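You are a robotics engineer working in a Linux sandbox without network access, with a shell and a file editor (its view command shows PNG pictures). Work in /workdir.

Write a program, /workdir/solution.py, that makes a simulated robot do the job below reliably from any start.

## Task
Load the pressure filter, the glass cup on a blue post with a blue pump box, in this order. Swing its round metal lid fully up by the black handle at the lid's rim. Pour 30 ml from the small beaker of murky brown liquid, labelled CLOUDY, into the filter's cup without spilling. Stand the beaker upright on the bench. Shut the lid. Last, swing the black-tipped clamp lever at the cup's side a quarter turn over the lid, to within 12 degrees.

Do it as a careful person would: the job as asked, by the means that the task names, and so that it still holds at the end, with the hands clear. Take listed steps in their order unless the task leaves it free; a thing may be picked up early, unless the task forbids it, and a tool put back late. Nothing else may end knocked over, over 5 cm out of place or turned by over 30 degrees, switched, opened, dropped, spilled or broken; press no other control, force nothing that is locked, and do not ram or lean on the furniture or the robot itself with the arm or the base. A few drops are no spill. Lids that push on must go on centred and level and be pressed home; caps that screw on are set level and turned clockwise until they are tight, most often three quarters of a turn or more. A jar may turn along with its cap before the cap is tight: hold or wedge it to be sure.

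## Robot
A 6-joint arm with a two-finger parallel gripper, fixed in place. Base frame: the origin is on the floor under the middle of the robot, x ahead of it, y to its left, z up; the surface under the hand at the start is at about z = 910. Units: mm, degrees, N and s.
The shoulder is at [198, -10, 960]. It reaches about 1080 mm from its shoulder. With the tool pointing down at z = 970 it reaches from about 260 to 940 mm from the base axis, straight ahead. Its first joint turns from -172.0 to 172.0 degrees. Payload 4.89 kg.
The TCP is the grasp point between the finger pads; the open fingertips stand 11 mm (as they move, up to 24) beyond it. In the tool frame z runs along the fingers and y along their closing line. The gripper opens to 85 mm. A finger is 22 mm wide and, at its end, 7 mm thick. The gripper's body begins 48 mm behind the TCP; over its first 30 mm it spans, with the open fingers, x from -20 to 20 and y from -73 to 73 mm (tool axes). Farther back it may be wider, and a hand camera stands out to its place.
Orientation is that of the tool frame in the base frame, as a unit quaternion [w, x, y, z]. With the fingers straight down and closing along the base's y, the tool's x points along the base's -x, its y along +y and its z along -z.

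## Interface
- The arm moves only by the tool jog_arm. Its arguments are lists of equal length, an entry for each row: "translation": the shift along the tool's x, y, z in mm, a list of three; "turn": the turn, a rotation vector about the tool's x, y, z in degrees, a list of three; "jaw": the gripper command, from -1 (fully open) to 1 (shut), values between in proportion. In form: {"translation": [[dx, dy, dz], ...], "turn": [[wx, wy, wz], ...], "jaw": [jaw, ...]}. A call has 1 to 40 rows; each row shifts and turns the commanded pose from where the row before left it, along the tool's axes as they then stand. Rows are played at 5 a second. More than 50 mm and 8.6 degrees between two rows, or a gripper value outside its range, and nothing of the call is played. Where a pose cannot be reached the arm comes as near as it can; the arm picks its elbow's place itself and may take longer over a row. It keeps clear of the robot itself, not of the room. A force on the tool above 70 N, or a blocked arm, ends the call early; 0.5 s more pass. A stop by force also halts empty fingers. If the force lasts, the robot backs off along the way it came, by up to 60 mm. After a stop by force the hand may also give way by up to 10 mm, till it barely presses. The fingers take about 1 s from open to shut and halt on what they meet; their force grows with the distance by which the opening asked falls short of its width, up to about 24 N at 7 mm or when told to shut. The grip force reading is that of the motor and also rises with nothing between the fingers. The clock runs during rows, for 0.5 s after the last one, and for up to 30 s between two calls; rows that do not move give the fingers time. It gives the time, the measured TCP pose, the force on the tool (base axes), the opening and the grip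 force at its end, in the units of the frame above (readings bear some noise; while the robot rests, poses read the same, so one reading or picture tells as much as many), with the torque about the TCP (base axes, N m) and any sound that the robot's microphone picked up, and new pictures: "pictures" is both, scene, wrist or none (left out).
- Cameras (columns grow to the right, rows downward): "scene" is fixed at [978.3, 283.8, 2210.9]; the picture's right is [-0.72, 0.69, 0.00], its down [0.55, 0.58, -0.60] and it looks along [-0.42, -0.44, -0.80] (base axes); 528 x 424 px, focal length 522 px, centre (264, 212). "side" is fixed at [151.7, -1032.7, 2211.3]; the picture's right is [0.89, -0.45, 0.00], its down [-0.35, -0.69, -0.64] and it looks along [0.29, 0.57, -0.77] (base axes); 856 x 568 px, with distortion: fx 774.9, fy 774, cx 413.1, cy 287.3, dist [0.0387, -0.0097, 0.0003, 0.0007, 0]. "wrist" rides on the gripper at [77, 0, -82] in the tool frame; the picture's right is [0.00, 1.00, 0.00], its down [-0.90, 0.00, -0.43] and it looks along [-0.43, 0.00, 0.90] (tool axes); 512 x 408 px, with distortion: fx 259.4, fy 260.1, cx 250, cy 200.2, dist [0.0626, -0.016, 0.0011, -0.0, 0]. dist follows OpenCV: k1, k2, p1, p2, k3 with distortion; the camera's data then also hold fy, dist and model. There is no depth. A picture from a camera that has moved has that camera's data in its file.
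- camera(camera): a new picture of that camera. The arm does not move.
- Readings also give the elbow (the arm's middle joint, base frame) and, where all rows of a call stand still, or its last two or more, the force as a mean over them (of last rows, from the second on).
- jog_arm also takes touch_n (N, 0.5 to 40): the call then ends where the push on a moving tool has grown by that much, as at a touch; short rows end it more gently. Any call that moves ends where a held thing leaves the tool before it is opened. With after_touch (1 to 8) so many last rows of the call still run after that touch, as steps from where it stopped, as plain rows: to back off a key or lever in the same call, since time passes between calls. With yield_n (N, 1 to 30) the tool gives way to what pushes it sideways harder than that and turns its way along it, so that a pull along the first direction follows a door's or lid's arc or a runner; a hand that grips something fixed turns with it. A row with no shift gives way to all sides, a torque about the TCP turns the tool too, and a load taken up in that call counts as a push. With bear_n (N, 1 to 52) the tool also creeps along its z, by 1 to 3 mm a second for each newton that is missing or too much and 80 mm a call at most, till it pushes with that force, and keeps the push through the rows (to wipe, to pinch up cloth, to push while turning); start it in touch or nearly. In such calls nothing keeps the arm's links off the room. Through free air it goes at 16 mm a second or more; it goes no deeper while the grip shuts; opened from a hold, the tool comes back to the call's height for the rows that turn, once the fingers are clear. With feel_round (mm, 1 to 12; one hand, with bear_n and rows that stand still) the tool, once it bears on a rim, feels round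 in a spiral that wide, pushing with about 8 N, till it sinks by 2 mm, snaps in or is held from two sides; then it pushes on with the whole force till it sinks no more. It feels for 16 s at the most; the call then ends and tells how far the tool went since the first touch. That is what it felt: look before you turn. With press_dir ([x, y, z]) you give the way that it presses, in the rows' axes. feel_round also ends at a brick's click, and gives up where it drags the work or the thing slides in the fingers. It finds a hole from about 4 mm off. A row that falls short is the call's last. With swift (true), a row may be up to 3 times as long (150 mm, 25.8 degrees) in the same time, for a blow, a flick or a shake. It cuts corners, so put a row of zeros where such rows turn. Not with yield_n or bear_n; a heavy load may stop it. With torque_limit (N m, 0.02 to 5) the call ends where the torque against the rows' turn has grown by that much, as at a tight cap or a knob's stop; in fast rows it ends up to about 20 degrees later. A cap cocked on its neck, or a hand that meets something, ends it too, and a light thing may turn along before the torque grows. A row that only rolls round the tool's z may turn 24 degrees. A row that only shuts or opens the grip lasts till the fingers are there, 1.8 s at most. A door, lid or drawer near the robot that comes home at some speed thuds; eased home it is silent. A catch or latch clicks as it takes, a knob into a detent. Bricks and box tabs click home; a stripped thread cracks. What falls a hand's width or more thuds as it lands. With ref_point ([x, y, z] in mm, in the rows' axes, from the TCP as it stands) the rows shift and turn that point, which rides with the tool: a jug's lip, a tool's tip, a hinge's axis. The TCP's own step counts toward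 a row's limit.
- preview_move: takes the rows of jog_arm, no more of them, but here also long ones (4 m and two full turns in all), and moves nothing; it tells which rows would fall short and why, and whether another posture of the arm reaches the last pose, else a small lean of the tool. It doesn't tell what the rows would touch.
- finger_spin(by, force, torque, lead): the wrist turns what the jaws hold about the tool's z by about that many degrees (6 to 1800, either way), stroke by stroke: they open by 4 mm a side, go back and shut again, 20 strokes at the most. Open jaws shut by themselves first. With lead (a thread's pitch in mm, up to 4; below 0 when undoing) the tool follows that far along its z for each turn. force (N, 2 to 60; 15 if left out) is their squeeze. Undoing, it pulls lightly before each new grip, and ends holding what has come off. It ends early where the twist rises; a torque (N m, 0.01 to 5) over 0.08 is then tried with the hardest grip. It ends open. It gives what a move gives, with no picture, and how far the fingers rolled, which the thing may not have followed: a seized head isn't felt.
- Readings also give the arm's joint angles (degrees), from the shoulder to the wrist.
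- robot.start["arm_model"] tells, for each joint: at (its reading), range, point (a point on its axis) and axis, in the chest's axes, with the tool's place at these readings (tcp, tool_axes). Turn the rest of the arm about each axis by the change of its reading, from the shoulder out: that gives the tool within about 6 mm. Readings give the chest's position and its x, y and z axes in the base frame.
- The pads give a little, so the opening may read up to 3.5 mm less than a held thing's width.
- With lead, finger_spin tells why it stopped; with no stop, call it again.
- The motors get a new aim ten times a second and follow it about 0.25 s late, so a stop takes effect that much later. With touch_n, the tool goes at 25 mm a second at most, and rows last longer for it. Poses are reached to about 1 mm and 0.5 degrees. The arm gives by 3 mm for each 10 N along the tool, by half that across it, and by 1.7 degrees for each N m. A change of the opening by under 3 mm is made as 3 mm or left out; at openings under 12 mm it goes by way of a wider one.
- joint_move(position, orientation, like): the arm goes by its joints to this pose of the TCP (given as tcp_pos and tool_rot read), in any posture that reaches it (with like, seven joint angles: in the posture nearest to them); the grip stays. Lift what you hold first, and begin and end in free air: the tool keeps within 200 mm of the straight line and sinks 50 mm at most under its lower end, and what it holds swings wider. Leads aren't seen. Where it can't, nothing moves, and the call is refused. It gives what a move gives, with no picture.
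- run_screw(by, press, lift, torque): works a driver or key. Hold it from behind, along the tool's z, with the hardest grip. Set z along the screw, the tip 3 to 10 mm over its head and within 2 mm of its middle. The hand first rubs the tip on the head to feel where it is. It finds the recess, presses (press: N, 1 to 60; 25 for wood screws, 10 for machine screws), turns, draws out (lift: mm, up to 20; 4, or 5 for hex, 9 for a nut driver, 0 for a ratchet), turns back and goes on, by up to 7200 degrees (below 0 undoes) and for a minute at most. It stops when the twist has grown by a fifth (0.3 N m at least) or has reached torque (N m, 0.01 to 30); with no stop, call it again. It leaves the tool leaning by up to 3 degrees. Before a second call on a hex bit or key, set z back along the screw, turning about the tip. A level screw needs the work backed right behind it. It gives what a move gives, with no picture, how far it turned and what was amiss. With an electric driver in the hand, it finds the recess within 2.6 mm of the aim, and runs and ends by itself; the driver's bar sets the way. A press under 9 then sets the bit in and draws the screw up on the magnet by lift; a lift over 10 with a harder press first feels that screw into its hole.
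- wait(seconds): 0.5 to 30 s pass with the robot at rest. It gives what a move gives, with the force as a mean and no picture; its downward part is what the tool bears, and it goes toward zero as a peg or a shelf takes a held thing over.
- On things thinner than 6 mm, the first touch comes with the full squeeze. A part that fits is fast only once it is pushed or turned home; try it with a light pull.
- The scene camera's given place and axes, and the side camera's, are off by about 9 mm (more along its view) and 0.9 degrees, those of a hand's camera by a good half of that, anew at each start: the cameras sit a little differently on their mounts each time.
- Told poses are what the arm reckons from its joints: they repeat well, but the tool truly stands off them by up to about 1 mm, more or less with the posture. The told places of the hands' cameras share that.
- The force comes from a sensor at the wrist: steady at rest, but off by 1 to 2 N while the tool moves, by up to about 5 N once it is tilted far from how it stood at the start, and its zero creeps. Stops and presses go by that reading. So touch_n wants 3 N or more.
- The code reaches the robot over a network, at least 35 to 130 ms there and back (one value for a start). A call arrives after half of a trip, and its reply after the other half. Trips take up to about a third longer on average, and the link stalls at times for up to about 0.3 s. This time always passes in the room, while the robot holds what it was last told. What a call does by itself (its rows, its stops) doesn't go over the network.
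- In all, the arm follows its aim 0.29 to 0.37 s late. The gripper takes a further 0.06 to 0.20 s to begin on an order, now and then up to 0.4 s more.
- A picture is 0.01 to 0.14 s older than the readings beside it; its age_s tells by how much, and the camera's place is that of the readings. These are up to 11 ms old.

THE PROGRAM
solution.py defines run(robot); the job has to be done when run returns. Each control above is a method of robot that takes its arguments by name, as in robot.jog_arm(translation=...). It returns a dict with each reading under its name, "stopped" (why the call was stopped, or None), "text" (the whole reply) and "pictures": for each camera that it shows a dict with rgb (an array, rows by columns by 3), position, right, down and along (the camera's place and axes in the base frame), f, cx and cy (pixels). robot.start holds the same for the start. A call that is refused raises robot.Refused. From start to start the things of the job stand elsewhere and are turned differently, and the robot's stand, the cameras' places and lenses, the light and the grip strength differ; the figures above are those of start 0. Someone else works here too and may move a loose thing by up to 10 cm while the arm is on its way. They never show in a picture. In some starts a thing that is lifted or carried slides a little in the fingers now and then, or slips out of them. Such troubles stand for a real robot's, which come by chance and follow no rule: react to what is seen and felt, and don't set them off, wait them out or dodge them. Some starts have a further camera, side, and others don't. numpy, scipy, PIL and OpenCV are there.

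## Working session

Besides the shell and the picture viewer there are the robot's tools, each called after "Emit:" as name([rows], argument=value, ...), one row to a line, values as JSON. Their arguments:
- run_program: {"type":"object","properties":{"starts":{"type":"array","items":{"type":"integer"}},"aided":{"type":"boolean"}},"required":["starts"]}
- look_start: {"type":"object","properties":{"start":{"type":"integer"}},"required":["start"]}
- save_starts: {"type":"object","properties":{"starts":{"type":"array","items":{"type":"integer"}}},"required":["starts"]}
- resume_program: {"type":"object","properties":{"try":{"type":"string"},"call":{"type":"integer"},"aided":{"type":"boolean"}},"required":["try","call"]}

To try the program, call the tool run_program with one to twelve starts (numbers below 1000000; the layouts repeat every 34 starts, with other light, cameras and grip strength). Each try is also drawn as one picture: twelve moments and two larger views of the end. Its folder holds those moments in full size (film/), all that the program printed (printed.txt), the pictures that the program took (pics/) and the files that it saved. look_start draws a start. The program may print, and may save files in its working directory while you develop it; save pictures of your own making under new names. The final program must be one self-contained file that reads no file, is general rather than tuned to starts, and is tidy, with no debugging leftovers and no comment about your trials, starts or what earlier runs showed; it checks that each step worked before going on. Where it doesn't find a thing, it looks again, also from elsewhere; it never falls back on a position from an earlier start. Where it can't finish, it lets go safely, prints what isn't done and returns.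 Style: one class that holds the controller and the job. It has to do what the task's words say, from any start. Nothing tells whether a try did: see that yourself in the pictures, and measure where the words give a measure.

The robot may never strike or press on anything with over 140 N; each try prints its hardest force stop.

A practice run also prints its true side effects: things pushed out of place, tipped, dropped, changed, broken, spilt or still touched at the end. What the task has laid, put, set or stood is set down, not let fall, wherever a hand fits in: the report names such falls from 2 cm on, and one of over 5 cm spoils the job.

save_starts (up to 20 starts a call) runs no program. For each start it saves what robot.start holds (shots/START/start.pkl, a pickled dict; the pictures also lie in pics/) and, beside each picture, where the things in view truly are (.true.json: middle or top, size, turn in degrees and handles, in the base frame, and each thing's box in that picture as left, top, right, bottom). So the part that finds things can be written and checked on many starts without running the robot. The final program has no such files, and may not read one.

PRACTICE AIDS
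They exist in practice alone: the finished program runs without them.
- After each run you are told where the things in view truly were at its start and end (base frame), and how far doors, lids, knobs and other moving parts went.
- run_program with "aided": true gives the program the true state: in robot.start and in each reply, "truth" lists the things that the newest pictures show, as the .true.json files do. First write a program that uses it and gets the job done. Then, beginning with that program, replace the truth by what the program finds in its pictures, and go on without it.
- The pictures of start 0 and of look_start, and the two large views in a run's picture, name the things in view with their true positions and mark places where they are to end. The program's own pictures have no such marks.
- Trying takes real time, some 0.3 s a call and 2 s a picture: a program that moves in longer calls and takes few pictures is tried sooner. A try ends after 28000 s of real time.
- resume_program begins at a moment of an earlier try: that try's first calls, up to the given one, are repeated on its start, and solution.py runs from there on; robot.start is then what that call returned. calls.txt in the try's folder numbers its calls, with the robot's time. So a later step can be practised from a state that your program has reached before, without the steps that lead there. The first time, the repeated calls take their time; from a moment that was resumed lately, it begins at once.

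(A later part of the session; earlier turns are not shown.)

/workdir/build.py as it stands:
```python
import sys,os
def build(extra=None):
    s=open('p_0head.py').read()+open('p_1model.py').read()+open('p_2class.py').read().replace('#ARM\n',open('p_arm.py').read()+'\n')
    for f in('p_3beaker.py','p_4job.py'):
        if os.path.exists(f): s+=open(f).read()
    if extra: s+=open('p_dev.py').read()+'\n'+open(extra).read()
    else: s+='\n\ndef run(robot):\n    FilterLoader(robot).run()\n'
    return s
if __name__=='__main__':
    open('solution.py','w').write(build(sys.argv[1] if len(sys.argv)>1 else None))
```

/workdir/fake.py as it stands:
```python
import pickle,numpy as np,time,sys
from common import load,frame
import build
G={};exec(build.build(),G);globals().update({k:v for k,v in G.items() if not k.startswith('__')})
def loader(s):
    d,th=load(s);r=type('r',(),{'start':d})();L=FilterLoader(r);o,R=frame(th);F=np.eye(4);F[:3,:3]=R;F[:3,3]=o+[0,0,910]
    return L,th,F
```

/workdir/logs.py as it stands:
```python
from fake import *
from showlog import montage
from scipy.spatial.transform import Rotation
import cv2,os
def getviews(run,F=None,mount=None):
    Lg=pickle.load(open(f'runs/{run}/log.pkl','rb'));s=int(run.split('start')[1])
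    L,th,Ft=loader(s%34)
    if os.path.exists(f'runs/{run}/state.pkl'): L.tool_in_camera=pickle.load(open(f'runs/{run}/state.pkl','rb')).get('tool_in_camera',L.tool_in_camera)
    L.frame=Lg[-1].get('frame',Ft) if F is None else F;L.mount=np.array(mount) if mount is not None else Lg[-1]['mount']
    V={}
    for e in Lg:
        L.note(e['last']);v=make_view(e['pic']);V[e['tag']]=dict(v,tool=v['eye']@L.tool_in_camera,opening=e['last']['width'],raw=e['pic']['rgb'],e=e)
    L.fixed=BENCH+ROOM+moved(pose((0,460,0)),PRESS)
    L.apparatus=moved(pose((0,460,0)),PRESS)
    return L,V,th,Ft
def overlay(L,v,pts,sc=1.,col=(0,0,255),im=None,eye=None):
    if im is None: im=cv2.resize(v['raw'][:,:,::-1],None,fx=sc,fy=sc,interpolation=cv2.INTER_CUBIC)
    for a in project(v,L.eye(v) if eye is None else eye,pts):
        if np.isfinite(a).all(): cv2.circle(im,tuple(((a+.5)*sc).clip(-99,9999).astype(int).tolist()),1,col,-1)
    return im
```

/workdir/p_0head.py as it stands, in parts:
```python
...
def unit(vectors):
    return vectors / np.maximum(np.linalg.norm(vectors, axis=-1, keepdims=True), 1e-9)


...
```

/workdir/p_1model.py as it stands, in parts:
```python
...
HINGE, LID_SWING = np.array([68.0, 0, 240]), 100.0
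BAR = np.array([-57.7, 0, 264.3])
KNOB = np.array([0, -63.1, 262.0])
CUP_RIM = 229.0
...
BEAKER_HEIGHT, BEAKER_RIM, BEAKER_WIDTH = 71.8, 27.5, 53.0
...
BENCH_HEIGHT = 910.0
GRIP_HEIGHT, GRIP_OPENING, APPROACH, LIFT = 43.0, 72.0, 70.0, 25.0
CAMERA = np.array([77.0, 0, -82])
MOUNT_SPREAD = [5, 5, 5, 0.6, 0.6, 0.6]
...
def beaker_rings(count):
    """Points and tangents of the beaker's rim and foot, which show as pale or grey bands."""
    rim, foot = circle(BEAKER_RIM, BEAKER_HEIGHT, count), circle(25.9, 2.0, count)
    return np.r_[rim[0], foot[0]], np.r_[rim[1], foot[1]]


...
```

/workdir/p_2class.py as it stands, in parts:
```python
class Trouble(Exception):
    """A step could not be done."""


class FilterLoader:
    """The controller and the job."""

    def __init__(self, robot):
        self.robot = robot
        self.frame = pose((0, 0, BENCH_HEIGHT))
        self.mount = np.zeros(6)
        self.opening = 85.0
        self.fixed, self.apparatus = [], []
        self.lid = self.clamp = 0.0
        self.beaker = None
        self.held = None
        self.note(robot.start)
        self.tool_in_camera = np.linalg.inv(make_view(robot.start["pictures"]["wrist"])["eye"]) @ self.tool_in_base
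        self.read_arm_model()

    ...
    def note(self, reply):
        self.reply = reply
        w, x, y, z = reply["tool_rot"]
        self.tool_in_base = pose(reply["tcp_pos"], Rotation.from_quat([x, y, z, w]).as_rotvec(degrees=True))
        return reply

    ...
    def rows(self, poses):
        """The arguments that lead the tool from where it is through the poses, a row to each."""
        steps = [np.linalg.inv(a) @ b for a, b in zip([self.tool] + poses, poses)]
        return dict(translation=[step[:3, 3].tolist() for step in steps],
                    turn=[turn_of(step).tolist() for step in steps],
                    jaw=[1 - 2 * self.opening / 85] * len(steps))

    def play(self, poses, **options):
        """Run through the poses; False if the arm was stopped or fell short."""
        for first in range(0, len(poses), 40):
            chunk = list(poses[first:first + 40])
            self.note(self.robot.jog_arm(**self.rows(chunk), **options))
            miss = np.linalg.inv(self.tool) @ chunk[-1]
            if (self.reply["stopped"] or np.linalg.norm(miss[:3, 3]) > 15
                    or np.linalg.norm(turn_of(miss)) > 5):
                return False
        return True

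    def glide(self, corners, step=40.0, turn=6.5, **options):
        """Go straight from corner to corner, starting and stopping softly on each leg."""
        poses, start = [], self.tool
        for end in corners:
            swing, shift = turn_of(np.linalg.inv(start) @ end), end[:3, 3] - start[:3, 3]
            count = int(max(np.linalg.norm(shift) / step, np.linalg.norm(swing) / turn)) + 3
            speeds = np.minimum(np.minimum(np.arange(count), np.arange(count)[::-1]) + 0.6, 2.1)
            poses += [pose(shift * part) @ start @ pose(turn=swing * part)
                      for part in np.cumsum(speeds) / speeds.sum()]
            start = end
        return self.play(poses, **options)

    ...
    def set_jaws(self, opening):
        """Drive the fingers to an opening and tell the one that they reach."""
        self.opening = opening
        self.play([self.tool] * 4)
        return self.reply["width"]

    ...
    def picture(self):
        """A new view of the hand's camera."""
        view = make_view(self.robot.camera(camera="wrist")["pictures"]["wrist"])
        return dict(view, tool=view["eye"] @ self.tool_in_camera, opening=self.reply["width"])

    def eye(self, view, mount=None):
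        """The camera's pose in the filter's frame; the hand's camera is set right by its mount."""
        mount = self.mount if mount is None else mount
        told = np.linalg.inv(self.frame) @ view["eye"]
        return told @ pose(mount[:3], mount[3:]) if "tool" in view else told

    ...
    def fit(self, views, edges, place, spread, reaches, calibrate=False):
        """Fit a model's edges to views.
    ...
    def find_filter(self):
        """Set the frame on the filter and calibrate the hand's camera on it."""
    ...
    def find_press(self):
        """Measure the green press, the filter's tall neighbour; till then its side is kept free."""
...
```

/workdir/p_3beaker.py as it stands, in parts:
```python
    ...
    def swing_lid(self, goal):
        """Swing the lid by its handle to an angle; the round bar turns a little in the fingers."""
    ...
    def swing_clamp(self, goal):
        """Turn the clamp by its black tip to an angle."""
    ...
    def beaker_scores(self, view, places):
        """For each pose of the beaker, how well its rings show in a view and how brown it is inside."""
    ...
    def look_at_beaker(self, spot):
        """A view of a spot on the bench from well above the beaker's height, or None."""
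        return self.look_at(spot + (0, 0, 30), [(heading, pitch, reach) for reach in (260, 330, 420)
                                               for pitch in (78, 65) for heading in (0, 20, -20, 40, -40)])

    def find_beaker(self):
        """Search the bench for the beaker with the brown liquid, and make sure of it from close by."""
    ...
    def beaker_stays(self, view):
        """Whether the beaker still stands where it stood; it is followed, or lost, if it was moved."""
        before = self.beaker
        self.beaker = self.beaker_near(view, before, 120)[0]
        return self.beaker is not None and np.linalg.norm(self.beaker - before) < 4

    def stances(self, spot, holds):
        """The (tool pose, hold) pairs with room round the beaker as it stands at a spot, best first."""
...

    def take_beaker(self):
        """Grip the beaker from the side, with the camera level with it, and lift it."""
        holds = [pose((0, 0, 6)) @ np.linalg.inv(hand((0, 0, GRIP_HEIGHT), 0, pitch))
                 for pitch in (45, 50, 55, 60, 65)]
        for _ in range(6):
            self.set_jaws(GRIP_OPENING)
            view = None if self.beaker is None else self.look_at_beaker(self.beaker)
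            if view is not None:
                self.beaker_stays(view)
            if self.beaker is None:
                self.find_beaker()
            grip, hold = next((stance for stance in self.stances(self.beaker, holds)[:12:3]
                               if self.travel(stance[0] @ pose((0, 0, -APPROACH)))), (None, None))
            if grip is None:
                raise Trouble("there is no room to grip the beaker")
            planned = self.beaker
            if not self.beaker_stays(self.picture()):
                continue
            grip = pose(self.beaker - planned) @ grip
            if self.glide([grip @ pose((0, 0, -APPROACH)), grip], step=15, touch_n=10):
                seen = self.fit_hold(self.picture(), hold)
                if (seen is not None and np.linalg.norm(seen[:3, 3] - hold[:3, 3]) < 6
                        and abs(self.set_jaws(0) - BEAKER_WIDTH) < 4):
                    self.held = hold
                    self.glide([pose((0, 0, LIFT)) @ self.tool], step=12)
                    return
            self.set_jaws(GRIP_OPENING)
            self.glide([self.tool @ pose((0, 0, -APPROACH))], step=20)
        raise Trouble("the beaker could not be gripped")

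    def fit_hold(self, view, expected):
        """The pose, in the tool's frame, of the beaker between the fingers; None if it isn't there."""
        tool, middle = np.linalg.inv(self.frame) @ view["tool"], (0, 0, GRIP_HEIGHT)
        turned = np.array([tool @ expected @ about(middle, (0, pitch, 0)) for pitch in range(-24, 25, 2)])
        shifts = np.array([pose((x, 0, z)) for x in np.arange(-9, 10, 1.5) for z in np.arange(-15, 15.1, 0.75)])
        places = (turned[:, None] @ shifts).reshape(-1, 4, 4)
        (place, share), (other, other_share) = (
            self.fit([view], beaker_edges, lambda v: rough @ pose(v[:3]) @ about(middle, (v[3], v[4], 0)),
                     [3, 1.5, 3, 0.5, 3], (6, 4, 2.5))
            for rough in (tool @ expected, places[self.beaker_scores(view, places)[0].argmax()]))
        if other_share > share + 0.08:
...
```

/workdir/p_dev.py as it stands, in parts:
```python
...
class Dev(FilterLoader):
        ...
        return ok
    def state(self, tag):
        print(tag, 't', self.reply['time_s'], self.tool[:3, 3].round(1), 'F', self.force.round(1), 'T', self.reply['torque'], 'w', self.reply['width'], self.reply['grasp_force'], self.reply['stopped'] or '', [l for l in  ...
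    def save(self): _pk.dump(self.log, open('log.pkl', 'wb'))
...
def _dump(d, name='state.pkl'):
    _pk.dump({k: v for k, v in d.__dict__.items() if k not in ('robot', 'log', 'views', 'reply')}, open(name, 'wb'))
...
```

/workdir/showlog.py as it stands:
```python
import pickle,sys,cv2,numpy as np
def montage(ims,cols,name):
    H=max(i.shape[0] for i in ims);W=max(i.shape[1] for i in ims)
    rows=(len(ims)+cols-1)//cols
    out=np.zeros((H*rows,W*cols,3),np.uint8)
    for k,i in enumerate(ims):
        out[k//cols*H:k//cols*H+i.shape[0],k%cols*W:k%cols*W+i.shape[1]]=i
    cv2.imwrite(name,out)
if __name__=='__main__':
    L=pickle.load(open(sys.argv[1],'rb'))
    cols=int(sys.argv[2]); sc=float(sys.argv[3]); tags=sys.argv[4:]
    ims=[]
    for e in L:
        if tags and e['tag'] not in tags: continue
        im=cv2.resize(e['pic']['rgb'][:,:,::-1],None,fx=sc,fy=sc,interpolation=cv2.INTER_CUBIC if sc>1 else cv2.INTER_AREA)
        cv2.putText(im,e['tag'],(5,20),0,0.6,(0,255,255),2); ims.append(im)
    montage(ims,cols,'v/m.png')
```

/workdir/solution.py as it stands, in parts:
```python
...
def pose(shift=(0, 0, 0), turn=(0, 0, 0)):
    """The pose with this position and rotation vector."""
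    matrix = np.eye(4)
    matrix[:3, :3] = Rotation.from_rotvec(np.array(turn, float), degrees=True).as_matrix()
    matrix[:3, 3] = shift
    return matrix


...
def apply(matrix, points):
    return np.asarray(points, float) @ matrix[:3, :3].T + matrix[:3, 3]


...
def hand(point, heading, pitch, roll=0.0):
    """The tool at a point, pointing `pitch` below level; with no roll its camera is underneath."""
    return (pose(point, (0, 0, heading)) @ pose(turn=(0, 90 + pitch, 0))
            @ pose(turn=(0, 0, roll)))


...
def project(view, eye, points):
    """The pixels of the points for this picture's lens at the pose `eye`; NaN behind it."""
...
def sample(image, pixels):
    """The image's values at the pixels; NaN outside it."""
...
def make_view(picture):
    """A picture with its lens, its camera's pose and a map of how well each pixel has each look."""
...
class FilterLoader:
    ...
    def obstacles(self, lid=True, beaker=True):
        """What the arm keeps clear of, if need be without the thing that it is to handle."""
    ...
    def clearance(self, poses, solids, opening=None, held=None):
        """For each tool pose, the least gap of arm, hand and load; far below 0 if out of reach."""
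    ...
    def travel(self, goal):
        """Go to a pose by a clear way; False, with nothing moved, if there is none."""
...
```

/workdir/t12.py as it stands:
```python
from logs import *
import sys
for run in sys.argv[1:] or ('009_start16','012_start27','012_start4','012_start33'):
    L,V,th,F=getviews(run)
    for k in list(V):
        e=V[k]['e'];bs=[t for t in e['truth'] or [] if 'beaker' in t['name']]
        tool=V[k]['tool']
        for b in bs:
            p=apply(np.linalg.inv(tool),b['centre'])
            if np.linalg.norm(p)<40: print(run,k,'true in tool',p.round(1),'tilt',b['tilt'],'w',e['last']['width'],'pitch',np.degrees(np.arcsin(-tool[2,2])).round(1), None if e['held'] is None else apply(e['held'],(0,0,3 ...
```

```bash
cd /workdir && python3 - <<'E'
import re
s=open('p_3beaker.py').read()
a=s.index('    def take_beaker(self):')
s=s[:a]+'''    def take_beaker(self):
        """Grip the beaker from the side, below its rim and with the camera level with it, and lift it."""
        holds = [pose((0, 0, 6)) @ np.linalg.inv(hand((0, 0, height), 0, pitch)) for pitch, height in GRIPS]
        for _ in range(6):
            self.set_jaws(GRIP_OPENING)
            view = None if self.beaker is None else self.look_at_beaker(self.beaker)
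            if view is not None:
                self.beaker_stays(view)
            if self.beaker is None:
                self.find_beaker()
            grip, hold = next((stance for stance in self.stances(self.beaker, holds)[:12:3]
                               if self.travel(stance[0] @ pose((0, 0, -APPROACH)))), (None, None))
            if grip is None:
                raise Trouble("there is no room to grip the beaker")
            planned = self.beaker
            if not self.beaker_stays(self.picture()):
                continue
            grip = pose(self.beaker - planned) @ grip
            if (self.glide([grip @ pose((0, 0, -APPROACH)), grip], step=15, touch_n=10)
                    and self.beaker_stays(self.picture()) and abs(self.set_jaws(0) - BEAKER_WIDTH) < 4):
                self.held = hold
                self.follow_hold(self.picture())
                self.glide([pose((0, 0, LIFT)) @ self.tool], step=12)
                return
            self.leave_beaker()
        raise Trouble("the beaker could not be gripped")

    def leave_beaker(self):
        self.held = None
        self.set_jaws(GRIP_OPENING)
        self.glide([self.tool @ pose((0, 0, -APPROACH))], step=20)

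    def follow_hold(self, view):
        """Note where the beaker sits between the fingers, and tell how far it has slid."""
        tool = np.linalg.inv(self.frame) @ view["tool"]
        slides = np.arange(-21, 9.1, 0.5)
        places = np.array([tool @ self.held @ pose((0, 0, slide)) for slide in slides])
        rough = places[np.argmax(self.beaker_scores(view, places)[0] + 0.05 * (slides == 0))]
        place, share = self.fit([view], beaker_edges, lambda v: rough @ pose(v), [0.02, 0.3, 2], (4, 2.5))
        before, self.held = self.held, np.linalg.inv(tool) @ place
        return np.linalg.norm(self.held[:3, 3] - before[:3, 3])

    def stand_beaker(self):
        """Lower the beaker onto its old place till it touches, let go and see that it stands."""
        for _ in range(4):
            stance = next((stance for stance, _ in self.stances(self.beaker, [self.held])[:12:3]
                           if self.travel(pose((0, 0, LIFT)) @ stance)), None)
            if stance is None:
                raise Trouble("there is no room to put the beaker down")
            if self.follow_hold(self.picture()) < 2:
                break
        heights = np.r_[np.linspace(LIFT, 5, 8)[1:], np.arange(4, -14, -1.0)]
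        self.play([pose((0, 0, height)) @ stance for height in heights], touch_n=4)
        if not self.reply["stopped"] or (self.tool @ self.held)[2, 3] > 15:
            raise Trouble("the bench was not felt under the beaker")
        self.leave_beaker()
        if not self.beaker_stays(self.picture()) and self.beaker is None:
            self.find_beaker()
'''
open('p_3beaker.py','w').write(s)
s=open('p_1model.py').read()
s=s.replace("GRIP_HEIGHT, GRIP_OPENING, APPROACH, LIFT = 43.0, 72.0, 70.0, 25.0\n","""BORE, FLOOR = 24.7, 4.5
DOSE, SHORTFALL, FLOW_LAG = 30.0, 3.0, 1.8
GRIPS = [(45, 43.0), (50, 39.5), (55, 35.0), (60, 30.0)]
GRIP_OPENING, APPROACH, LIFT = 72.0, 70.0, 25.0
""")
s+='''

def brimful_tilt(volume):
    """The tilt at which the beaker holds just this much."""
    x, tilts = np.linspace(-BORE, BORE, 200), np.arange(40, 89.0, 0.5)
    depths = BEAKER_HEIGHT - FLOOR - np.outer(np.tan(np.radians(tilts)), BORE - x)
    volumes = np.maximum(depths, 0) @ (2 * np.sqrt(BORE ** 2 - x ** 2)) * (x[1] - x[0]) / 1000
    return np.interp(-volume, -volumes, tilts)
'''
open('p_1model.py','w').write(s)
s=open('p_2class.py').read()
s=s.replace('''    """A step could not be done."""
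''','''    """A step could not be done."""


class Slipped(Trouble):
    """The beaker has left the fingers."""
''')
s=s.replace('''            self.note(self.robot.jog_arm(**self.rows(chunk), **options))
''','''            self.note(self.robot.jog_arm(**self.rows(chunk), **options))
            if self.held is not None:
                self.feel_grip()
''')
s=s.replace('''    def glide(self''','''    def feel_grip(self):
        """Make sure that the beaker still holds the fingers apart."""
        if self.reply["stopped"]:
            self.note(dict(self.robot.wait(seconds=0.5), stopped=self.reply["stopped"]))
        if self.reply["width"] < BEAKER_WIDTH - 6:
            self.beaker, self.held = (self.tool @ self.held)[:3, 3] * (1, 1, 0), None
            raise Slipped("the beaker slipped out of the fingers")

    def glide(self''')
s=s.replace("        self.held = None\n        self.note(robot.start)","        self.held = None\n        self.filled, self.poured = None, 0.0\n        self.note(robot.start)")
open('p_2class.py','w').write(s)
open('p_4job.py','w').write('''
    # Pouring

    def level_scores(self, view, levels):
        """How well the liquid's surface shows at each level, as measured along the beaker's axis.

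        On the near wall, brown gives way to a pale line and grey; on the far wall there is a dark line.
        """
        beaker = np.linalg.inv(self.frame) @ view["tool"] @ self.held

        def strip(middle, taps):
            angles = np.radians(middle + np.linspace(-55, 55, 41))
            x, y = (BORE + 0.5) * np.cos(angles), (BORE + 0.5) * np.sin(angles)
            z = np.add.outer(taps, levels)[..., None] - (x * beaker[2, 0] + y * beaker[2, 1]) / beaker[2, 2]
            points = apply(beaker, np.stack(np.broadcast_arrays(x, y, z), -1))
            colours = np.nan_to_num(sample(view["log"], project(view, self.eye(view), points)))
            return colours.mean(-1), colours[..., 0] - colours[..., 2], z[1] > FLOOR + 1.5

        light, brown, wet = strip(180, [-0.9, -0.1, 0.8, 1.7])
        near = (np.tanh((light[2] - light[0]) / 0.3) + np.tanh((brown[0] - brown[2]) / 0.2)
                + np.tanh((light[2] - (light[1] + light[3]) / 2) / 0.1)) * wet
        light, _, wet = strip(0, [-1.1, -0.2, 0.7])
        far = np.tanh(((light[0] + light[2]) / 2 - light[1]) / 0.15) * wet
        return (near + far).mean(1)

    def pour_pose(self, tilt, heading):
        """The tool's pose that tips the beaker away from the hand, with its lip low over the cup."""
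        sag = min(BEAKER_HEIGHT * np.cos(np.radians(tilt)), 36 / np.tan(np.radians(max(tilt, 1))))
        beaker = (pose((-8, 0, 0), (0, 0, heading)) @ pose((-12, 0, CUP_RIM + 13 + max(sag, 0)), (0, tilt, 0))
                  @ pose((-BEAKER_RIM, 0, -BEAKER_HEIGHT)))
        return beaker @ np.linalg.inv(self.held)

    def tip(self, tilts, heading):
        """Lead the beaker through these tilts over the cup, a row to each."""
        if not self.play([self.pour_pose(tilt, heading) for tilt in tilts]):
            raise Trouble("the arm was stopped over the cup")

    def tip_and_look(self, start, goal, heading):
        """Tip the beaker gently and give a view of it at rest; if it has slid, it is set right first."""
        self.tip(np.r_[np.linspace(start, goal, int(abs(goal - start) / 3) + 2), goal, goal], heading)
        for _ in range(4):
            view = self.picture()
            if self.follow_hold(view) < 2:
                return view
            self.tip([goal] * 4, heading)
        raise Trouble("the beaker does not stay put in the fingers")

    def read_volume(self, heading):
        """The volume in the beaker, which stands upright over the cup, from its level at two tilts."""
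        levels, scores, tilt = np.arange(FLOOR + 1, 50, 0.1), 0.0, 0
        for count, goal in enumerate((0, 12, 6, 20), 1):
            scores += self.level_scores(self.tip_and_look(tilt, goal, heading), levels)
            tilt, level = goal, levels[scores.argmax()]
            if count > 1 and scores.max() > scores[np.abs(levels - level) > 2].max() + 0.8:
                return np.pi * BORE ** 2 * (level - FLOOR) / 1000, tilt
        raise Trouble("the level in the beaker could not be read")

    def pour(self):
        """Pour the dose, going by the beaker's level before and after.

        The tilt sets how much stays behind.  It is reached and left briskly, since a thin stream
        would cling to the glass and run down outside.
        """
        def room(heading):
            path = [self.pour_pose(tilt, heading) for tilt in (0, 20, 40, 60, 70, 78, 84)]
            return self.clearance(path, self.obstacles(), BEAKER_WIDTH, self.held).min()

        heading = max(range(-120, 31, 5), key=room)
        if room(heading) < 3 or not self.travel(pose((0, 0, 15)) @ self.pour_pose(0, heading)):
            raise Trouble("there is no room to pour")
        self.follow_hold(self.picture())
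        volume, tilt = self.read_volume(heading)
        self.filled, lag = self.filled or volume, FLOW_LAG
        for _ in range(3):
            self.poured = self.filled - volume
            if self.poured > DOSE - SHORTFALL:
                break
            brink = brimful_tilt(volume) + lag - FLOW_LAG - 6
            steepest = min(brimful_tilt(self.filled - DOSE) + lag, 88)
            self.tip_and_look(tilt, brink, heading)
            self.tip(np.r_[np.linspace(brink, steepest, 7)[1:], [steepest] * 5,
                           np.linspace(steepest, brink - 5, 6)[1:], np.linspace(brink - 5, 0, 16)[1:]], heading)
            volume, tilt = self.read_volume(heading)
            lag = steepest - brimful_tilt(volume)
        self.poured = self.filled - volume
        self.tip(np.linspace(tilt, 0, 6), heading)
        self.glide([pose((0, 0, 15)) @ self.tool], step=12)

    # The job

    def set_lid(self, goal):
        for _ in range(3):
            self.swing_lid(goal)
            if abs(self.measure_lid() - goal) < 3:
                return
        raise Trouble("the lid did not follow the hand")

    def set_clamp(self):
        for _ in range(3):
            self.swing_clamp(CLAMP_SWING)
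            if abs(self.measure_clamp() - CLAMP_SWING) < 6:
                return
        raise Trouble("the clamp did not follow the hand")

    def with_beaker(self, step):
        """Do a step with the beaker in hand; if it slips out, take it up again."""
        for _ in range(4):
            try:
                if self.held is None:
                    self.take_beaker()
                return step()
            except Slipped:
                self.leave_beaker()
        raise Trouble("the beaker keeps slipping out of the fingers")

    def look_round(self):
        self.find_filter()
        self.find_press()
        self.find_beaker()

    def run(self):
        steps = [("find the things", self.look_round),
                 ("open the lid", lambda: self.set_lid(LID_SWING)),
                 ("pour", lambda: self.with_beaker(self.pour)),
                 ("stand the beaker on the bench", lambda: self.with_beaker(self.stand_beaker)),
                 ("shut the lid", lambda: self.set_lid(0)),
                 ("turn the clamp", self.set_clamp)]
        for index, (_, step) in enumerate(steps):
            try:
                step()
            except (Trouble, self.robot.Refused) as trouble:
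                print(f"Stopped: {trouble}.  Not done: {', '.join(name for name, _ in steps[index:])}.")
                return
        print(f"Done: {self.poured:.1f} ml poured, the beaker stands, the lid is shut and clamped.")
''')
s=open('p_1model.py').read()
s=s.replace("KNOB = np.array([0, -63.1, 262.0])","KNOB, CLAMP_SWING = np.array([0, -63.1, 262.0]), 90.0")
open('p_1model.py','w').write(s)
s=open('p_dev.py').read()
s=s.replace("    def state(self, tag):",'''    def true_hold(self):
        e = self.log[-1]; tool = make_view(e['pic'])['eye'] @ self.tool_in_camera
        bs = [(apply(np.linalg.inv(tool), t['centre']), t['tilt']) for t in e['truth'] or [] if 'beaker' in t['name']]
        return min(bs, key=lambda b: np.linalg.norm(b[0])) if bs else None
    def follow_hold(self, view):
        r = super().follow_hold(view); t = self.true_hold(); self.log[-1]['fitted'] = self.held
        B = self.tool @ self.held; tilt = np.degrees(np.arccos(B[2, 2].clip(-1, 1)))
        if t is not None: err = self.held[:3, :3].T @ (apply(self.held, (0, 0, 36)) - t[0])
        if r > 1.5 or (t is not None and (np.abs(err).max() > 2.5 or abs(tilt - t[1]) > 1.5)):
            print('  hold', self.log[-1]['tag'], 'slid', round(r, 1), 'tilt', round(tilt, 1), *(('true', t[1], 'err', err.round(1)) if t else ()))
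        return r
    def read_volume(self, heading):
        r = super().read_volume(heading); print('  vol', round(r[0], 1), r[1], 't', self.reply['time_s'], 'h', heading); self.h = heading
        _dump(self, f'state{len(self.log)}.pkl'); return r
    def measure_lid(self):
        r = super().measure_lid(); print('  lid', round(r, 1)); return r
    def measure_clamp(self):
        r = super().measure_clamp(); print('  clamp', round(r, 1)); return r
    def state(self, tag):''')
open('p_dev.py','w').write(s)
open('x6.py','w').write('''def run(robot):
    global QUIET; QUIET=ONE==0
    d=Dev(robot)
    try: d.run()
    except Exception as e:
        import traceback;print('EXC',repr(e),[(f.name,f.lineno) for f in traceback.extract_tb(e.__traceback__)])
    finally: d.save();_dump(d)
ONE=1
''')
E
python3 build.py x6.py && python3 -c "
import solution as s
print([round(s.brimful_tilt(v),1) for v in (55,46,30,16,10,3)])"
```

```text
[np.float64(57.6), np.float64(61.3), np.float64(68.5), np.float64(76.0), np.float64(79.8), np.float64(85.5)]
```

Emit:
run_program(starts=[33], aided=true)

```text
start 33: the program ran to its end; ended at 201 s after 106 calls; force stops 0; side effects: none; picture: runs/013_start33/film.png
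truly, at the start (base frame, mm): lid of the pressure filter middle [719.0, -70.0, 1147.0], turned to -0.0 degrees (shut 0.0, open 100.0); small beaker middle [696.0, 134.0, 946.0], turned -171.0 degrees; filter cup middle [720.0, -70.0, 1109.0], turned -90.0 degrees; extraction bench worktop top [738.0, 675.0, 910.0], turned -90.0 degrees; lid clamp of the pressure filter middle [716.0, -133.0, 1164.0], turned to 0.0 degrees (shut 0.0, open 90.0)
truly, at the end (base frame, mm): lid of the pressure filter middle [719.0, -70.0, 1147.0], turned to -0.0 degrees (shut 0.0, open 100.0); small beaker middle [693.0, 138.0, 946.0], turned -168.0 degrees; filter cup middle [720.0, -70.0, 1109.0], turned -90.0 degrees; extraction bench worktop top [738.0, 675.0, 910.0], turned -90.0 degrees; lid clamp of the pressure filter middle [720.0, -128.0, 1164.0], turned to 89.9 degrees (shut 0.0, open 90.0); filter pad middle [719.0, -69.0, 1091.0], turned 90.0 degrees; power dial of the extraction isolator middle [968.0, -320.0, 1420.0], turned to 90.0 degrees (shut 0.0, open 90.0); measuring jug middle [871.0, -280.0, 975.0], turned -180.0 degrees; pump switch of the pressure filter middle [651.0, 55.0, 971.0], turned to -0.0 degrees (shut 0.0, open 50.0); head of the copper still middle [700.0, -541.0, 1204.0], turned to -0.0 degrees (shut 0.0, open 92.0)
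truly, parts that move: lid of the pressure filter turns from 0 (shut) to 100 (open) degrees: -0 at the start, -0 to 100 on the way, -0 at the end; lid clamp of the pressure filter turns from 0 (shut) to 90 (open) degrees: 0 at the start, 0 to 89.9 on the way, 89.9 at the end; pump switch of the pressure filter turns from 0 (shut) to 50 (open) degrees: -0 at the start, -0 to -0 on the way, -0 at the end; power dial of the extraction isolator turns from 0 (shut) to 90 (open) degrees: 90 at the start, 90 to 90 on the way, 90 at the end; platen of the peel press slides from 0 (shut) to 100 (open) mm: 0 at the start, 0 to 0 on the way, 0 at the end; handwheel of the peel press turns from 0 (shut) to 1080 (open) degrees: 0 at the start, 0 to 0 on the way, 0 at the end; head of the copper still turns from 0 (shut) to 92 (open) degrees: -0 at the start, -0 to -0 on the way, -0 at the end
  lid 100.0
  hold 16_pour slid 0.2 tilt 0.3 true 0 err [ 3.2 -1.4 -0.1]
  hold 17_tip_and_look slid 2.2 tilt 0.3 true 0 err [ 3.3 -0.6 -2.1]
  hold 18_tip_and_look slid 0.0 tilt 0.3 true 0 err [ 3.3 -0.8 -2.1]
  hold 19_tip_and_look slid 0.1 tilt 12.2 true 12 err [ 3.2 -1.2 -2.5]
  vol 48.7 12 t 116.9 h -60
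  hold 20_tip_and_look slid 2.0 tilt 54.3 true 55 err [ 3.1 -0.3 -0.2]
  hold 21_tip_and_look slid 1.9 tilt 0.4 true 0 err [ 2.3 -0.9 -2.8]
  hold 22_tip_and_look slid 0.2 tilt 11.9 true 12 err [ 2.8 -0.6 -2.3]
  vol 21.3 12 t 132.5 h -60
  hold 23_stand_beaker slid 0.0 tilt 0.3 true 2 err [ 5.3 -0.7 -2.9]
  short 25 {'touch_n': 4} want [-26.  208.2  36.9] got [-26.1 208.4  48.3] F [1.9 0.2 2.4] '' stopped in row 17: the force on the tool changed by as much as was asked; the commanded pose now lies on the row's line, as far along as the tool got
  lid -0.3
  clamp 89.3
Done: 27.4 ml poured, the beaker stands, the lid is shut and clamped.
```

```bash
cd /workdir && python3 t12.py 013_start33; cat > t11.py <<'E'
from logs import *
run=sys.argv[1];L,V,th,F=getviews(run);ims=[]
for k in V:
    if int(k.split('_')[0]) in map(int,sys.argv[2:]):
        v=V[k];H=v['e'].get('fitted');im=None
        im=overlay(L,v,[] if H is None else apply(np.linalg.inv(L.frame)@v['tool']@H,beaker_rings(32)[0]) if H is not None else np.zeros((1,3)),1.5) if H is not None else cv2.resize(v['raw'][:,:,::-1],None,fx=1.5,fy=1.5,interpolation=cv2.INTER_CUBIC)
        im=im[130:,200:560].copy();cv2.putText(im,k,(5,20),0,0.6,(0,255,255),2);ims.append(im)
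montage(ims,5,'v/m.png')
E
python3 t11.py 013_start33 13 14 15 16 17 19 20 21 22 23
```

```text
013_start33 11_take_beaker true in tool [ 5.2  2.4 10.5] tilt 0 w 72.0 pitch 44.8 None
013_start33 14_take_beaker true in tool [ 4.   1.4 10.2] tilt 0 w 72.0 pitch 45.3 None
013_start33 15_take_beaker true in tool [ 5.1  0.3 10.1] tilt 0 w 54.0 pitch 45.3 [ 4.9  0.  10.9]
013_start33 16_pour true in tool [7.3 1.  8.8] tilt 0 w 53.2 pitch 44.7 [ 5.  -0.3 11. ]
013_start33 17_tip_and_look true in tool [7.5 0.3 8.9] tilt 0 w 53.2 pitch 44.8 [ 5.2 -0.4 11.2]
013_start33 18_tip_and_look true in tool [7.5 0.5 8.9] tilt 0 w 53.2 pitch 44.8 [ 6.7 -0.3 12.7]
013_start33 19_tip_and_look true in tool [7.3 0.9 8.7] tilt 12 w 53.2 pitch 57.1 [ 6.7 -0.4 12.7]
013_start33 20_tip_and_look true in tool [7.4 0.  9. ] tilt 55 w 53.2 pitch 80.8 [ 6.8 -0.3 12.8]
013_start33 21_tip_and_look true in tool [6.4 0.6 9.1] tilt 0 w 53.2 pitch 45.0 [ 5.4 -0.3 11.4]
013_start33 22_tip_and_look true in tool [7.2 0.3 9.3] tilt 12 w 53.2 pitch 56.8 [ 6.7 -0.3 12.7]
013_start33 23_stand_beaker true in tool [8.5 0.4 7.1] tilt 2 w 53.2 pitch 45.1 [ 6.8 -0.3 12.8]
```

View /workdir/v/m.png

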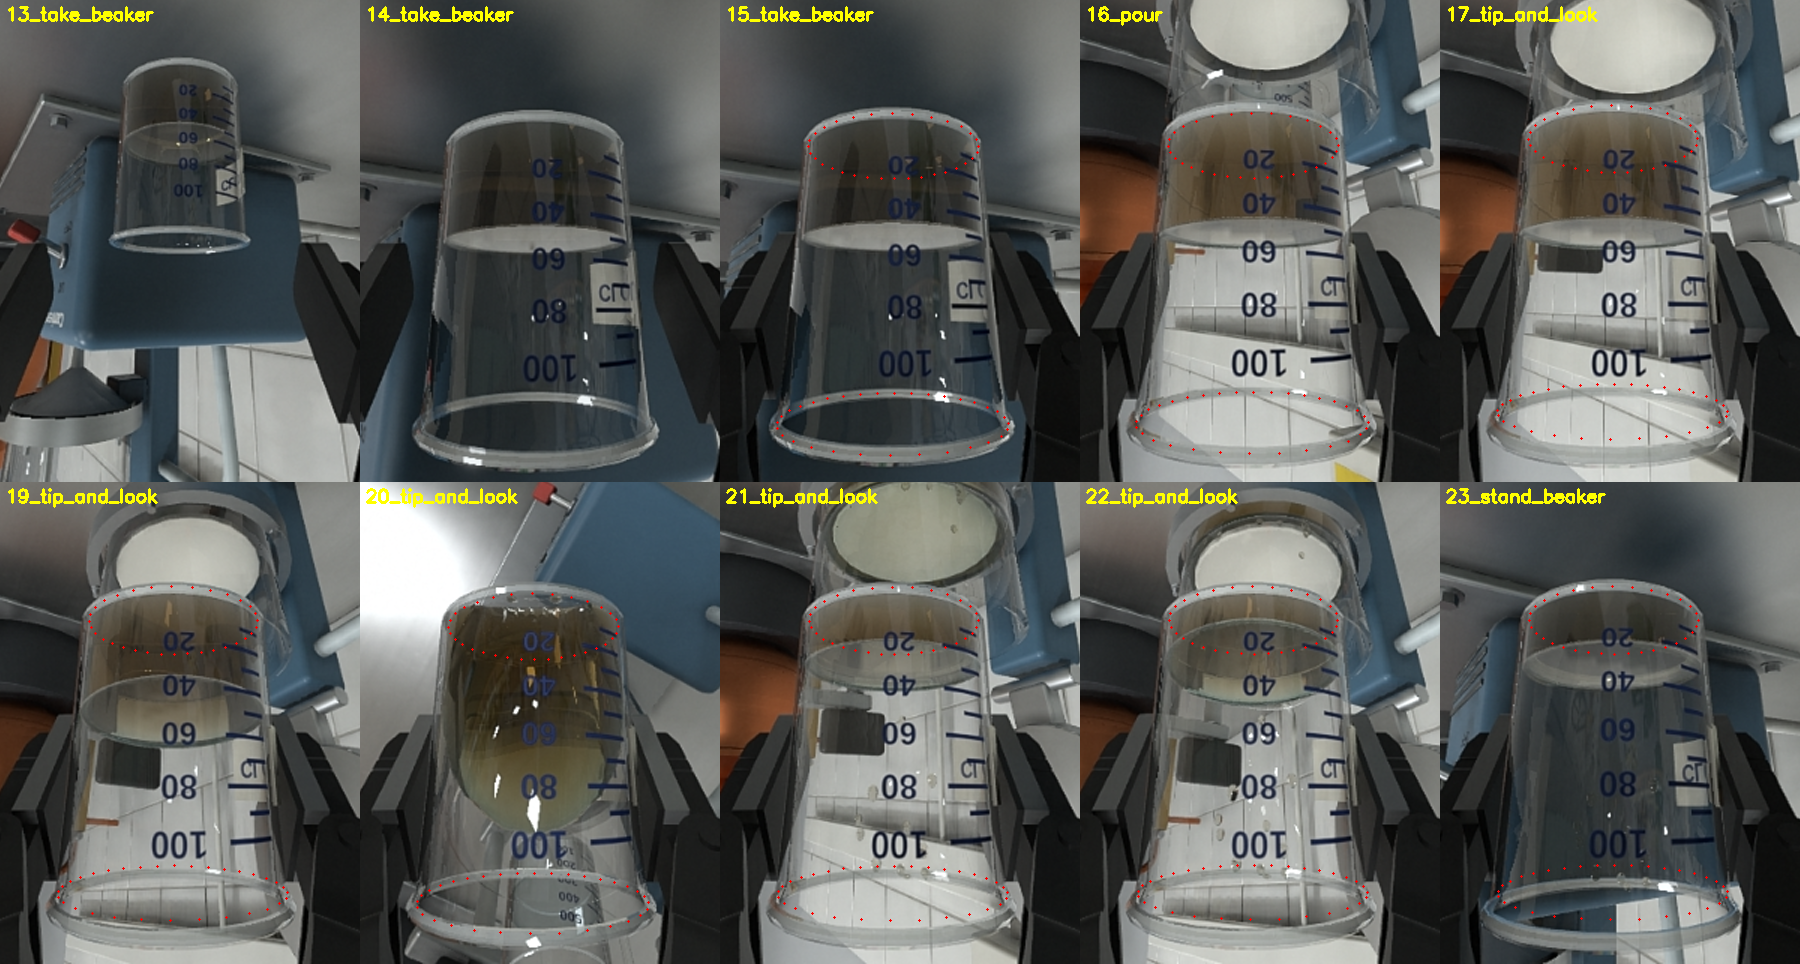

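```bash
cd /workdir && cat > t18.py <<'E'
from logs import *
def strokes(v):
    if 'strokes' not in v:
        g=v['log'].mean(2);v['strokes']=np.tanh((cv2.GaussianBlur(g,(0,0),2.5)-g)/0.12)
    return v['strokes']
def wall(L,v,B,P):
    W=apply(B,P);return np.nan_to_num(sample(strokes(v),project(v,L.eye(v),W)))
def cases():
    for run in sys.argv[1:] or ('009_start16','012_start27','012_start4','012_start33','013_start33'):
        L,V,th,F=getviews(run);ks=list(V)
        i=next(i for i,k in enumerate(ks) if V[k]['e']['held'] is not None)
        nom=V[ks[i]]['e']['held']
        if 'take' in ks[i]: ref,pre,later=V[ks[i]],V[ks[i-2]],ks[i+1:]
        else: ref,pre,later=V[ks[i-1]],V[ks[i-2]],ks[i:]
        yield run,L,V,nom,ref,pre,[k for k in later if V[k]['e']['held'] is not None]
if __name__=='__main__':
  ims=[]
  for run,L,V,nom,ref,pre,later in cases():
    tool=np.linalg.inv(L.frame)@ref['tool']
    B,sh=L.fit([ref],beaker_edges,lambda v:tool@nom@pose(v),[.02,2,2],(5,3))
    B1,sh1=L.fit([pre],beaker_edges,lambda v:B@pose(v),[.02,2,2],(5,3))
    print(run,(np.linalg.inv(tool@nom)@B)[:3,3].round(1),sh,(np.linalg.inv(B)@B1)[:3,3].round(1),sh1)
    a,z=np.meshgrid(np.radians(np.arange(-90,270,1.)),np.arange(66,8,-.4));P=np.stack([26.6*np.cos(a),26.6*np.sin(a),z],-1)
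    t0,t1=wall(L,ref,B,P),wall(L,pre,B1,P)
    agree=cv2.GaussianBlur(t0*t1,(0,0),4)/np.sqrt(cv2.GaussianBlur(t0*t0,(0,0),4)*cv2.GaussianBlur(t1*t1,(0,0),4)+1e-3)
    for t in(t0,t1,agree,t0*(agree>.6)): ims.append(cv2.cvtColor((128-127*t).clip(0,255).astype(np.uint8),cv2.COLOR_GRAY2BGR))
  montage(ims,4,'v/m.png')
E
python3 t18.py
```

```text
009_start16 [0.  0.1 1.2] 0.8805970149253731 [ 0.   0.3 -0. ] 0.7126436781609196
012_start27 [-0.  -0.8 -0.4] 0.38636363636363635 [-0.   0.1 -0.3] 0.4772727272727273
012_start4 [-0.  -0.4  0.1] 0.8068181818181818 [-0.  -0.1 -0.2] 0.5681818181818182
012_start33 [-0.   1.   0.7] 0.7386363636363636 [-0.  -0.  -0.8] 0.9425287356321839
013_start33 [-0.  -0.5 -0.1] 0.9431818181818182 [ 0.   0.4 -0.6] 0.9195402298850575
```

View /workdir/v/m.png

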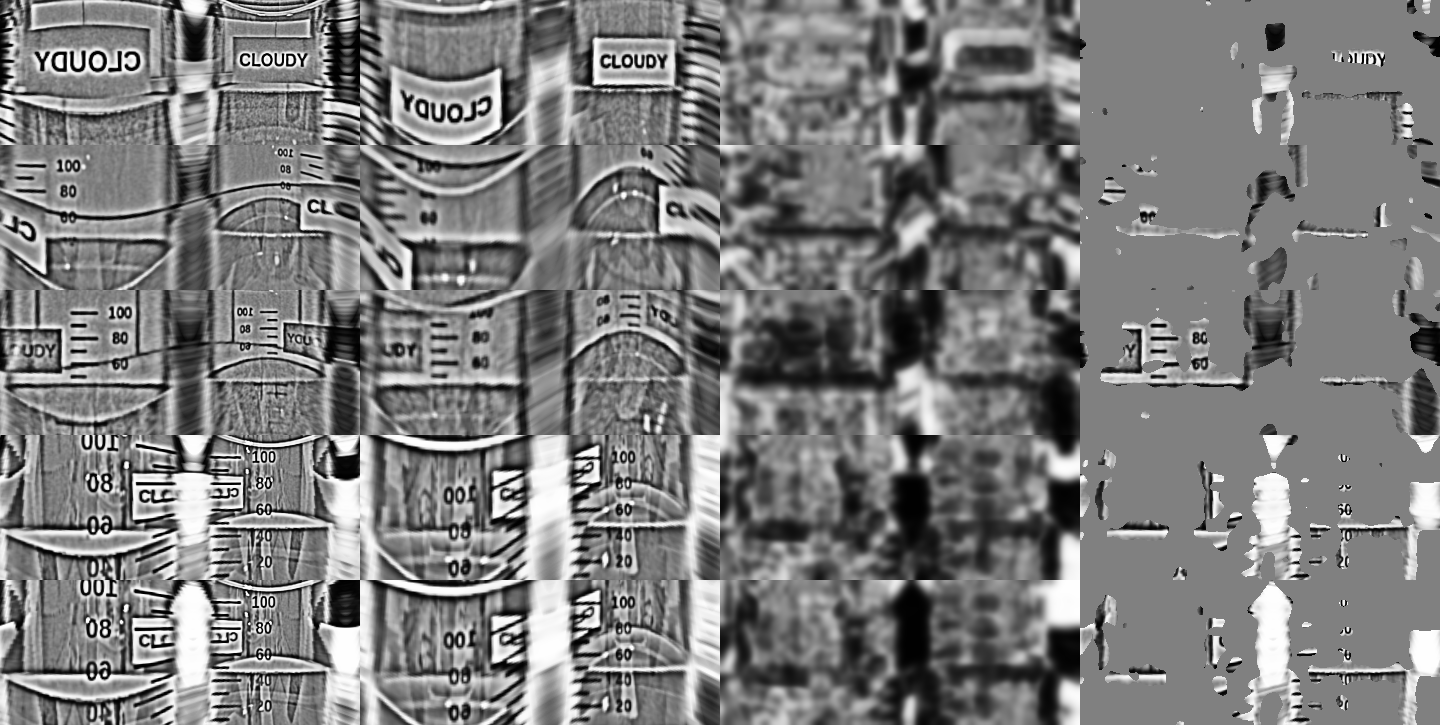

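```bash
cd /workdir && cat > t19.py <<'E'
from t18 import *
ims=[]
for run,L,V,nom,ref,pre,later in cases():
    if run=='012_start33': continue
    tool=np.linalg.inv(L.frame)@ref['tool']
    B,sh=L.fit([ref],beaker_edges,lambda v:tool@nom@pose(v),[.02,2,2],(5,3))
    a0={'009_start16':130,'012_start27':200,'012_start4':-110,'013_start33':30}[run]
    a,z=np.meshgrid(np.radians(np.arange(a0,a0+200,.25)),np.arange(66,2,-.2));P=np.stack([26.6*np.cos(a),26.6*np.sin(a),z],-1)
    im=(np.nan_to_num(sample(ref['rgb'],project(ref,L.eye(ref),apply(B,P))))[:,:,::-1]*1.5).clip(0,255).astype(np.uint8).copy()
    for k in range(0,200,10): cv2.line(im,(k*4,0),(k*4,8),(0,0,255));cv2.putText(im,str(a0+k),(k*4,20),0,.35,(0,255,255))
    for k in range(5,66,5): im[(66-k)*5,::10]=(0,0,255);cv2.putText(im,str(k),(0,(66-k)*5),0,.35,(0,255,255))
    ims.append(im)
montage(ims,2,'v/m.png')
E
python3 t19.py
```

```text
(no output)
```

View /workdir/v/m.png

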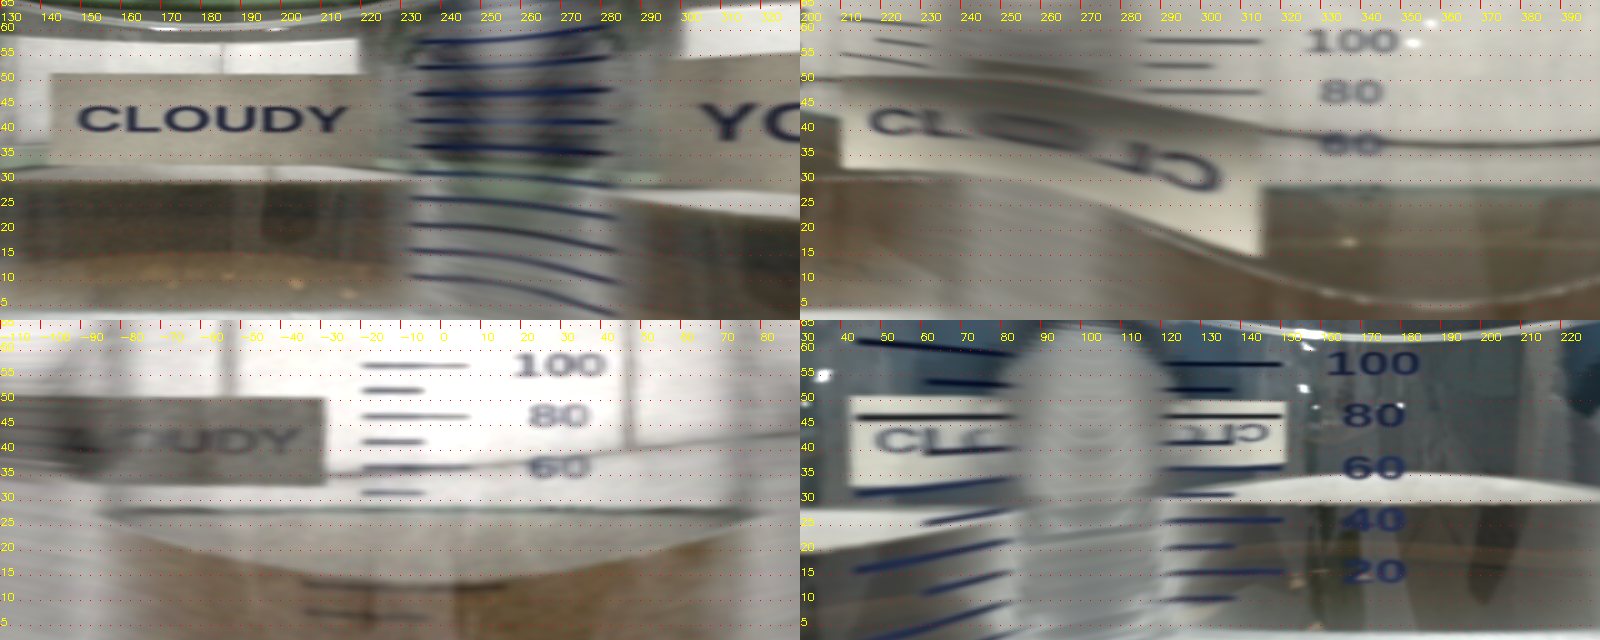

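```bash
cd /workdir && cat > t20.py <<'E'
from t18 import *
PRINT=[(-81,-15,42,2.8)]+[(0,(28,16)[k%2],5.1+5.22*k,0.0) for k in range(1,11)]+[(42,58,5.1+10.44*k,2.2) for k in range(1,6)]
def print_points(margin,step):
    return np.concatenate([np.mgrid[a-2*margin:b+2*margin+.01:2.2*step,z-h-margin:z+h+margin+.01:step].reshape(2,-1).T for a,b,z,h in PRINT])
def on_wall(spots):
    a=np.radians(spots[...,0]);return np.stack([26.6*np.cos(a),26.6*np.sin(a),spots[...,1]],-1)
def facing(P,eye):
    return (unit(eye-P)[...,:2]*P[...,:2]).sum(-1)/26.6
def azimuth(L,views,B):
    spots=print_points(0,0.9);turns=np.arange(0,360,2.);tot=0
    thin=np.concatenate([[1 if h==0 else .4]*len(np.mgrid[a:b+.01:2.2*.9,z-h:z+h+.01:.9].reshape(2,-1).T) for a,b,z,h in PRINT])
    for v in views:
        eye=apply(np.linalg.inv(B),L.eye(v)[:3,3]);best=[]
        for dz in np.arange(-1.5,1.6,.5):
            P=on_wall(spots+np.c_[turns,0*turns+dz][:,None])
            w=(np.abs(facing(P,eye))+.2)*thin
            best.append((wall(L,v,B,P)*w).sum(1)/np.sqrt((w*w).sum(1))/len(spots)**.5)
        tot=tot+np.max(best,0)
    k=tot.argmax();d=np.abs((turns-turns[k]+180)%360-180)
    return turns[k],tot[k].round(2),tot[d>30].max().round(2),turns[d>30][tot[d>30].argmax()]
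if __name__=='__main__':
  for run,L,V,nom,ref,pre,later in cases():
    tool=np.linalg.inv(L.frame)@ref['tool']
    B,sh=L.fit([ref],beaker_edges,lambda v:tool@nom@pose(v),[.02,2,2],(5,3))
    print(run,azimuth(L,[ref],B),azimuth(L,[pre],B),azimuth(L,[ref,pre],B))
E
python3 t20.py | sed 's/np.float64//g'
```

```text
009_start16 ((220.0), (0.07), (0.05), (150.0)) ((232.0), (0.2), (0.08), (200.0)) ((232.0), (0.25), (0.1), (196.0))
012_start27 ((286.0), (0.13), (0.08), (330.0)) ((286.0), (0.22), (0.15), (322.0)) ((286.0), (0.35), (0.22), (322.0))
012_start4 ((340.0), (0.21), (0.12), (272.0)) ((340.0), (0.26), (0.16), (242.0)) ((340.0), (0.47), (0.25), (272.0))
012_start33 ((122.0), (0.22), (0.04), (154.0)) ((122.0), (0.29), (0.1), (18.0)) ((122.0), (0.51), (0.13), (154.0))
013_start33 ((122.0), (0.24), (0.04), (308.0)) ((120.0), (0.28), (0.11), (154.0)) ((122.0), (0.5), (0.13), (154.0))
```

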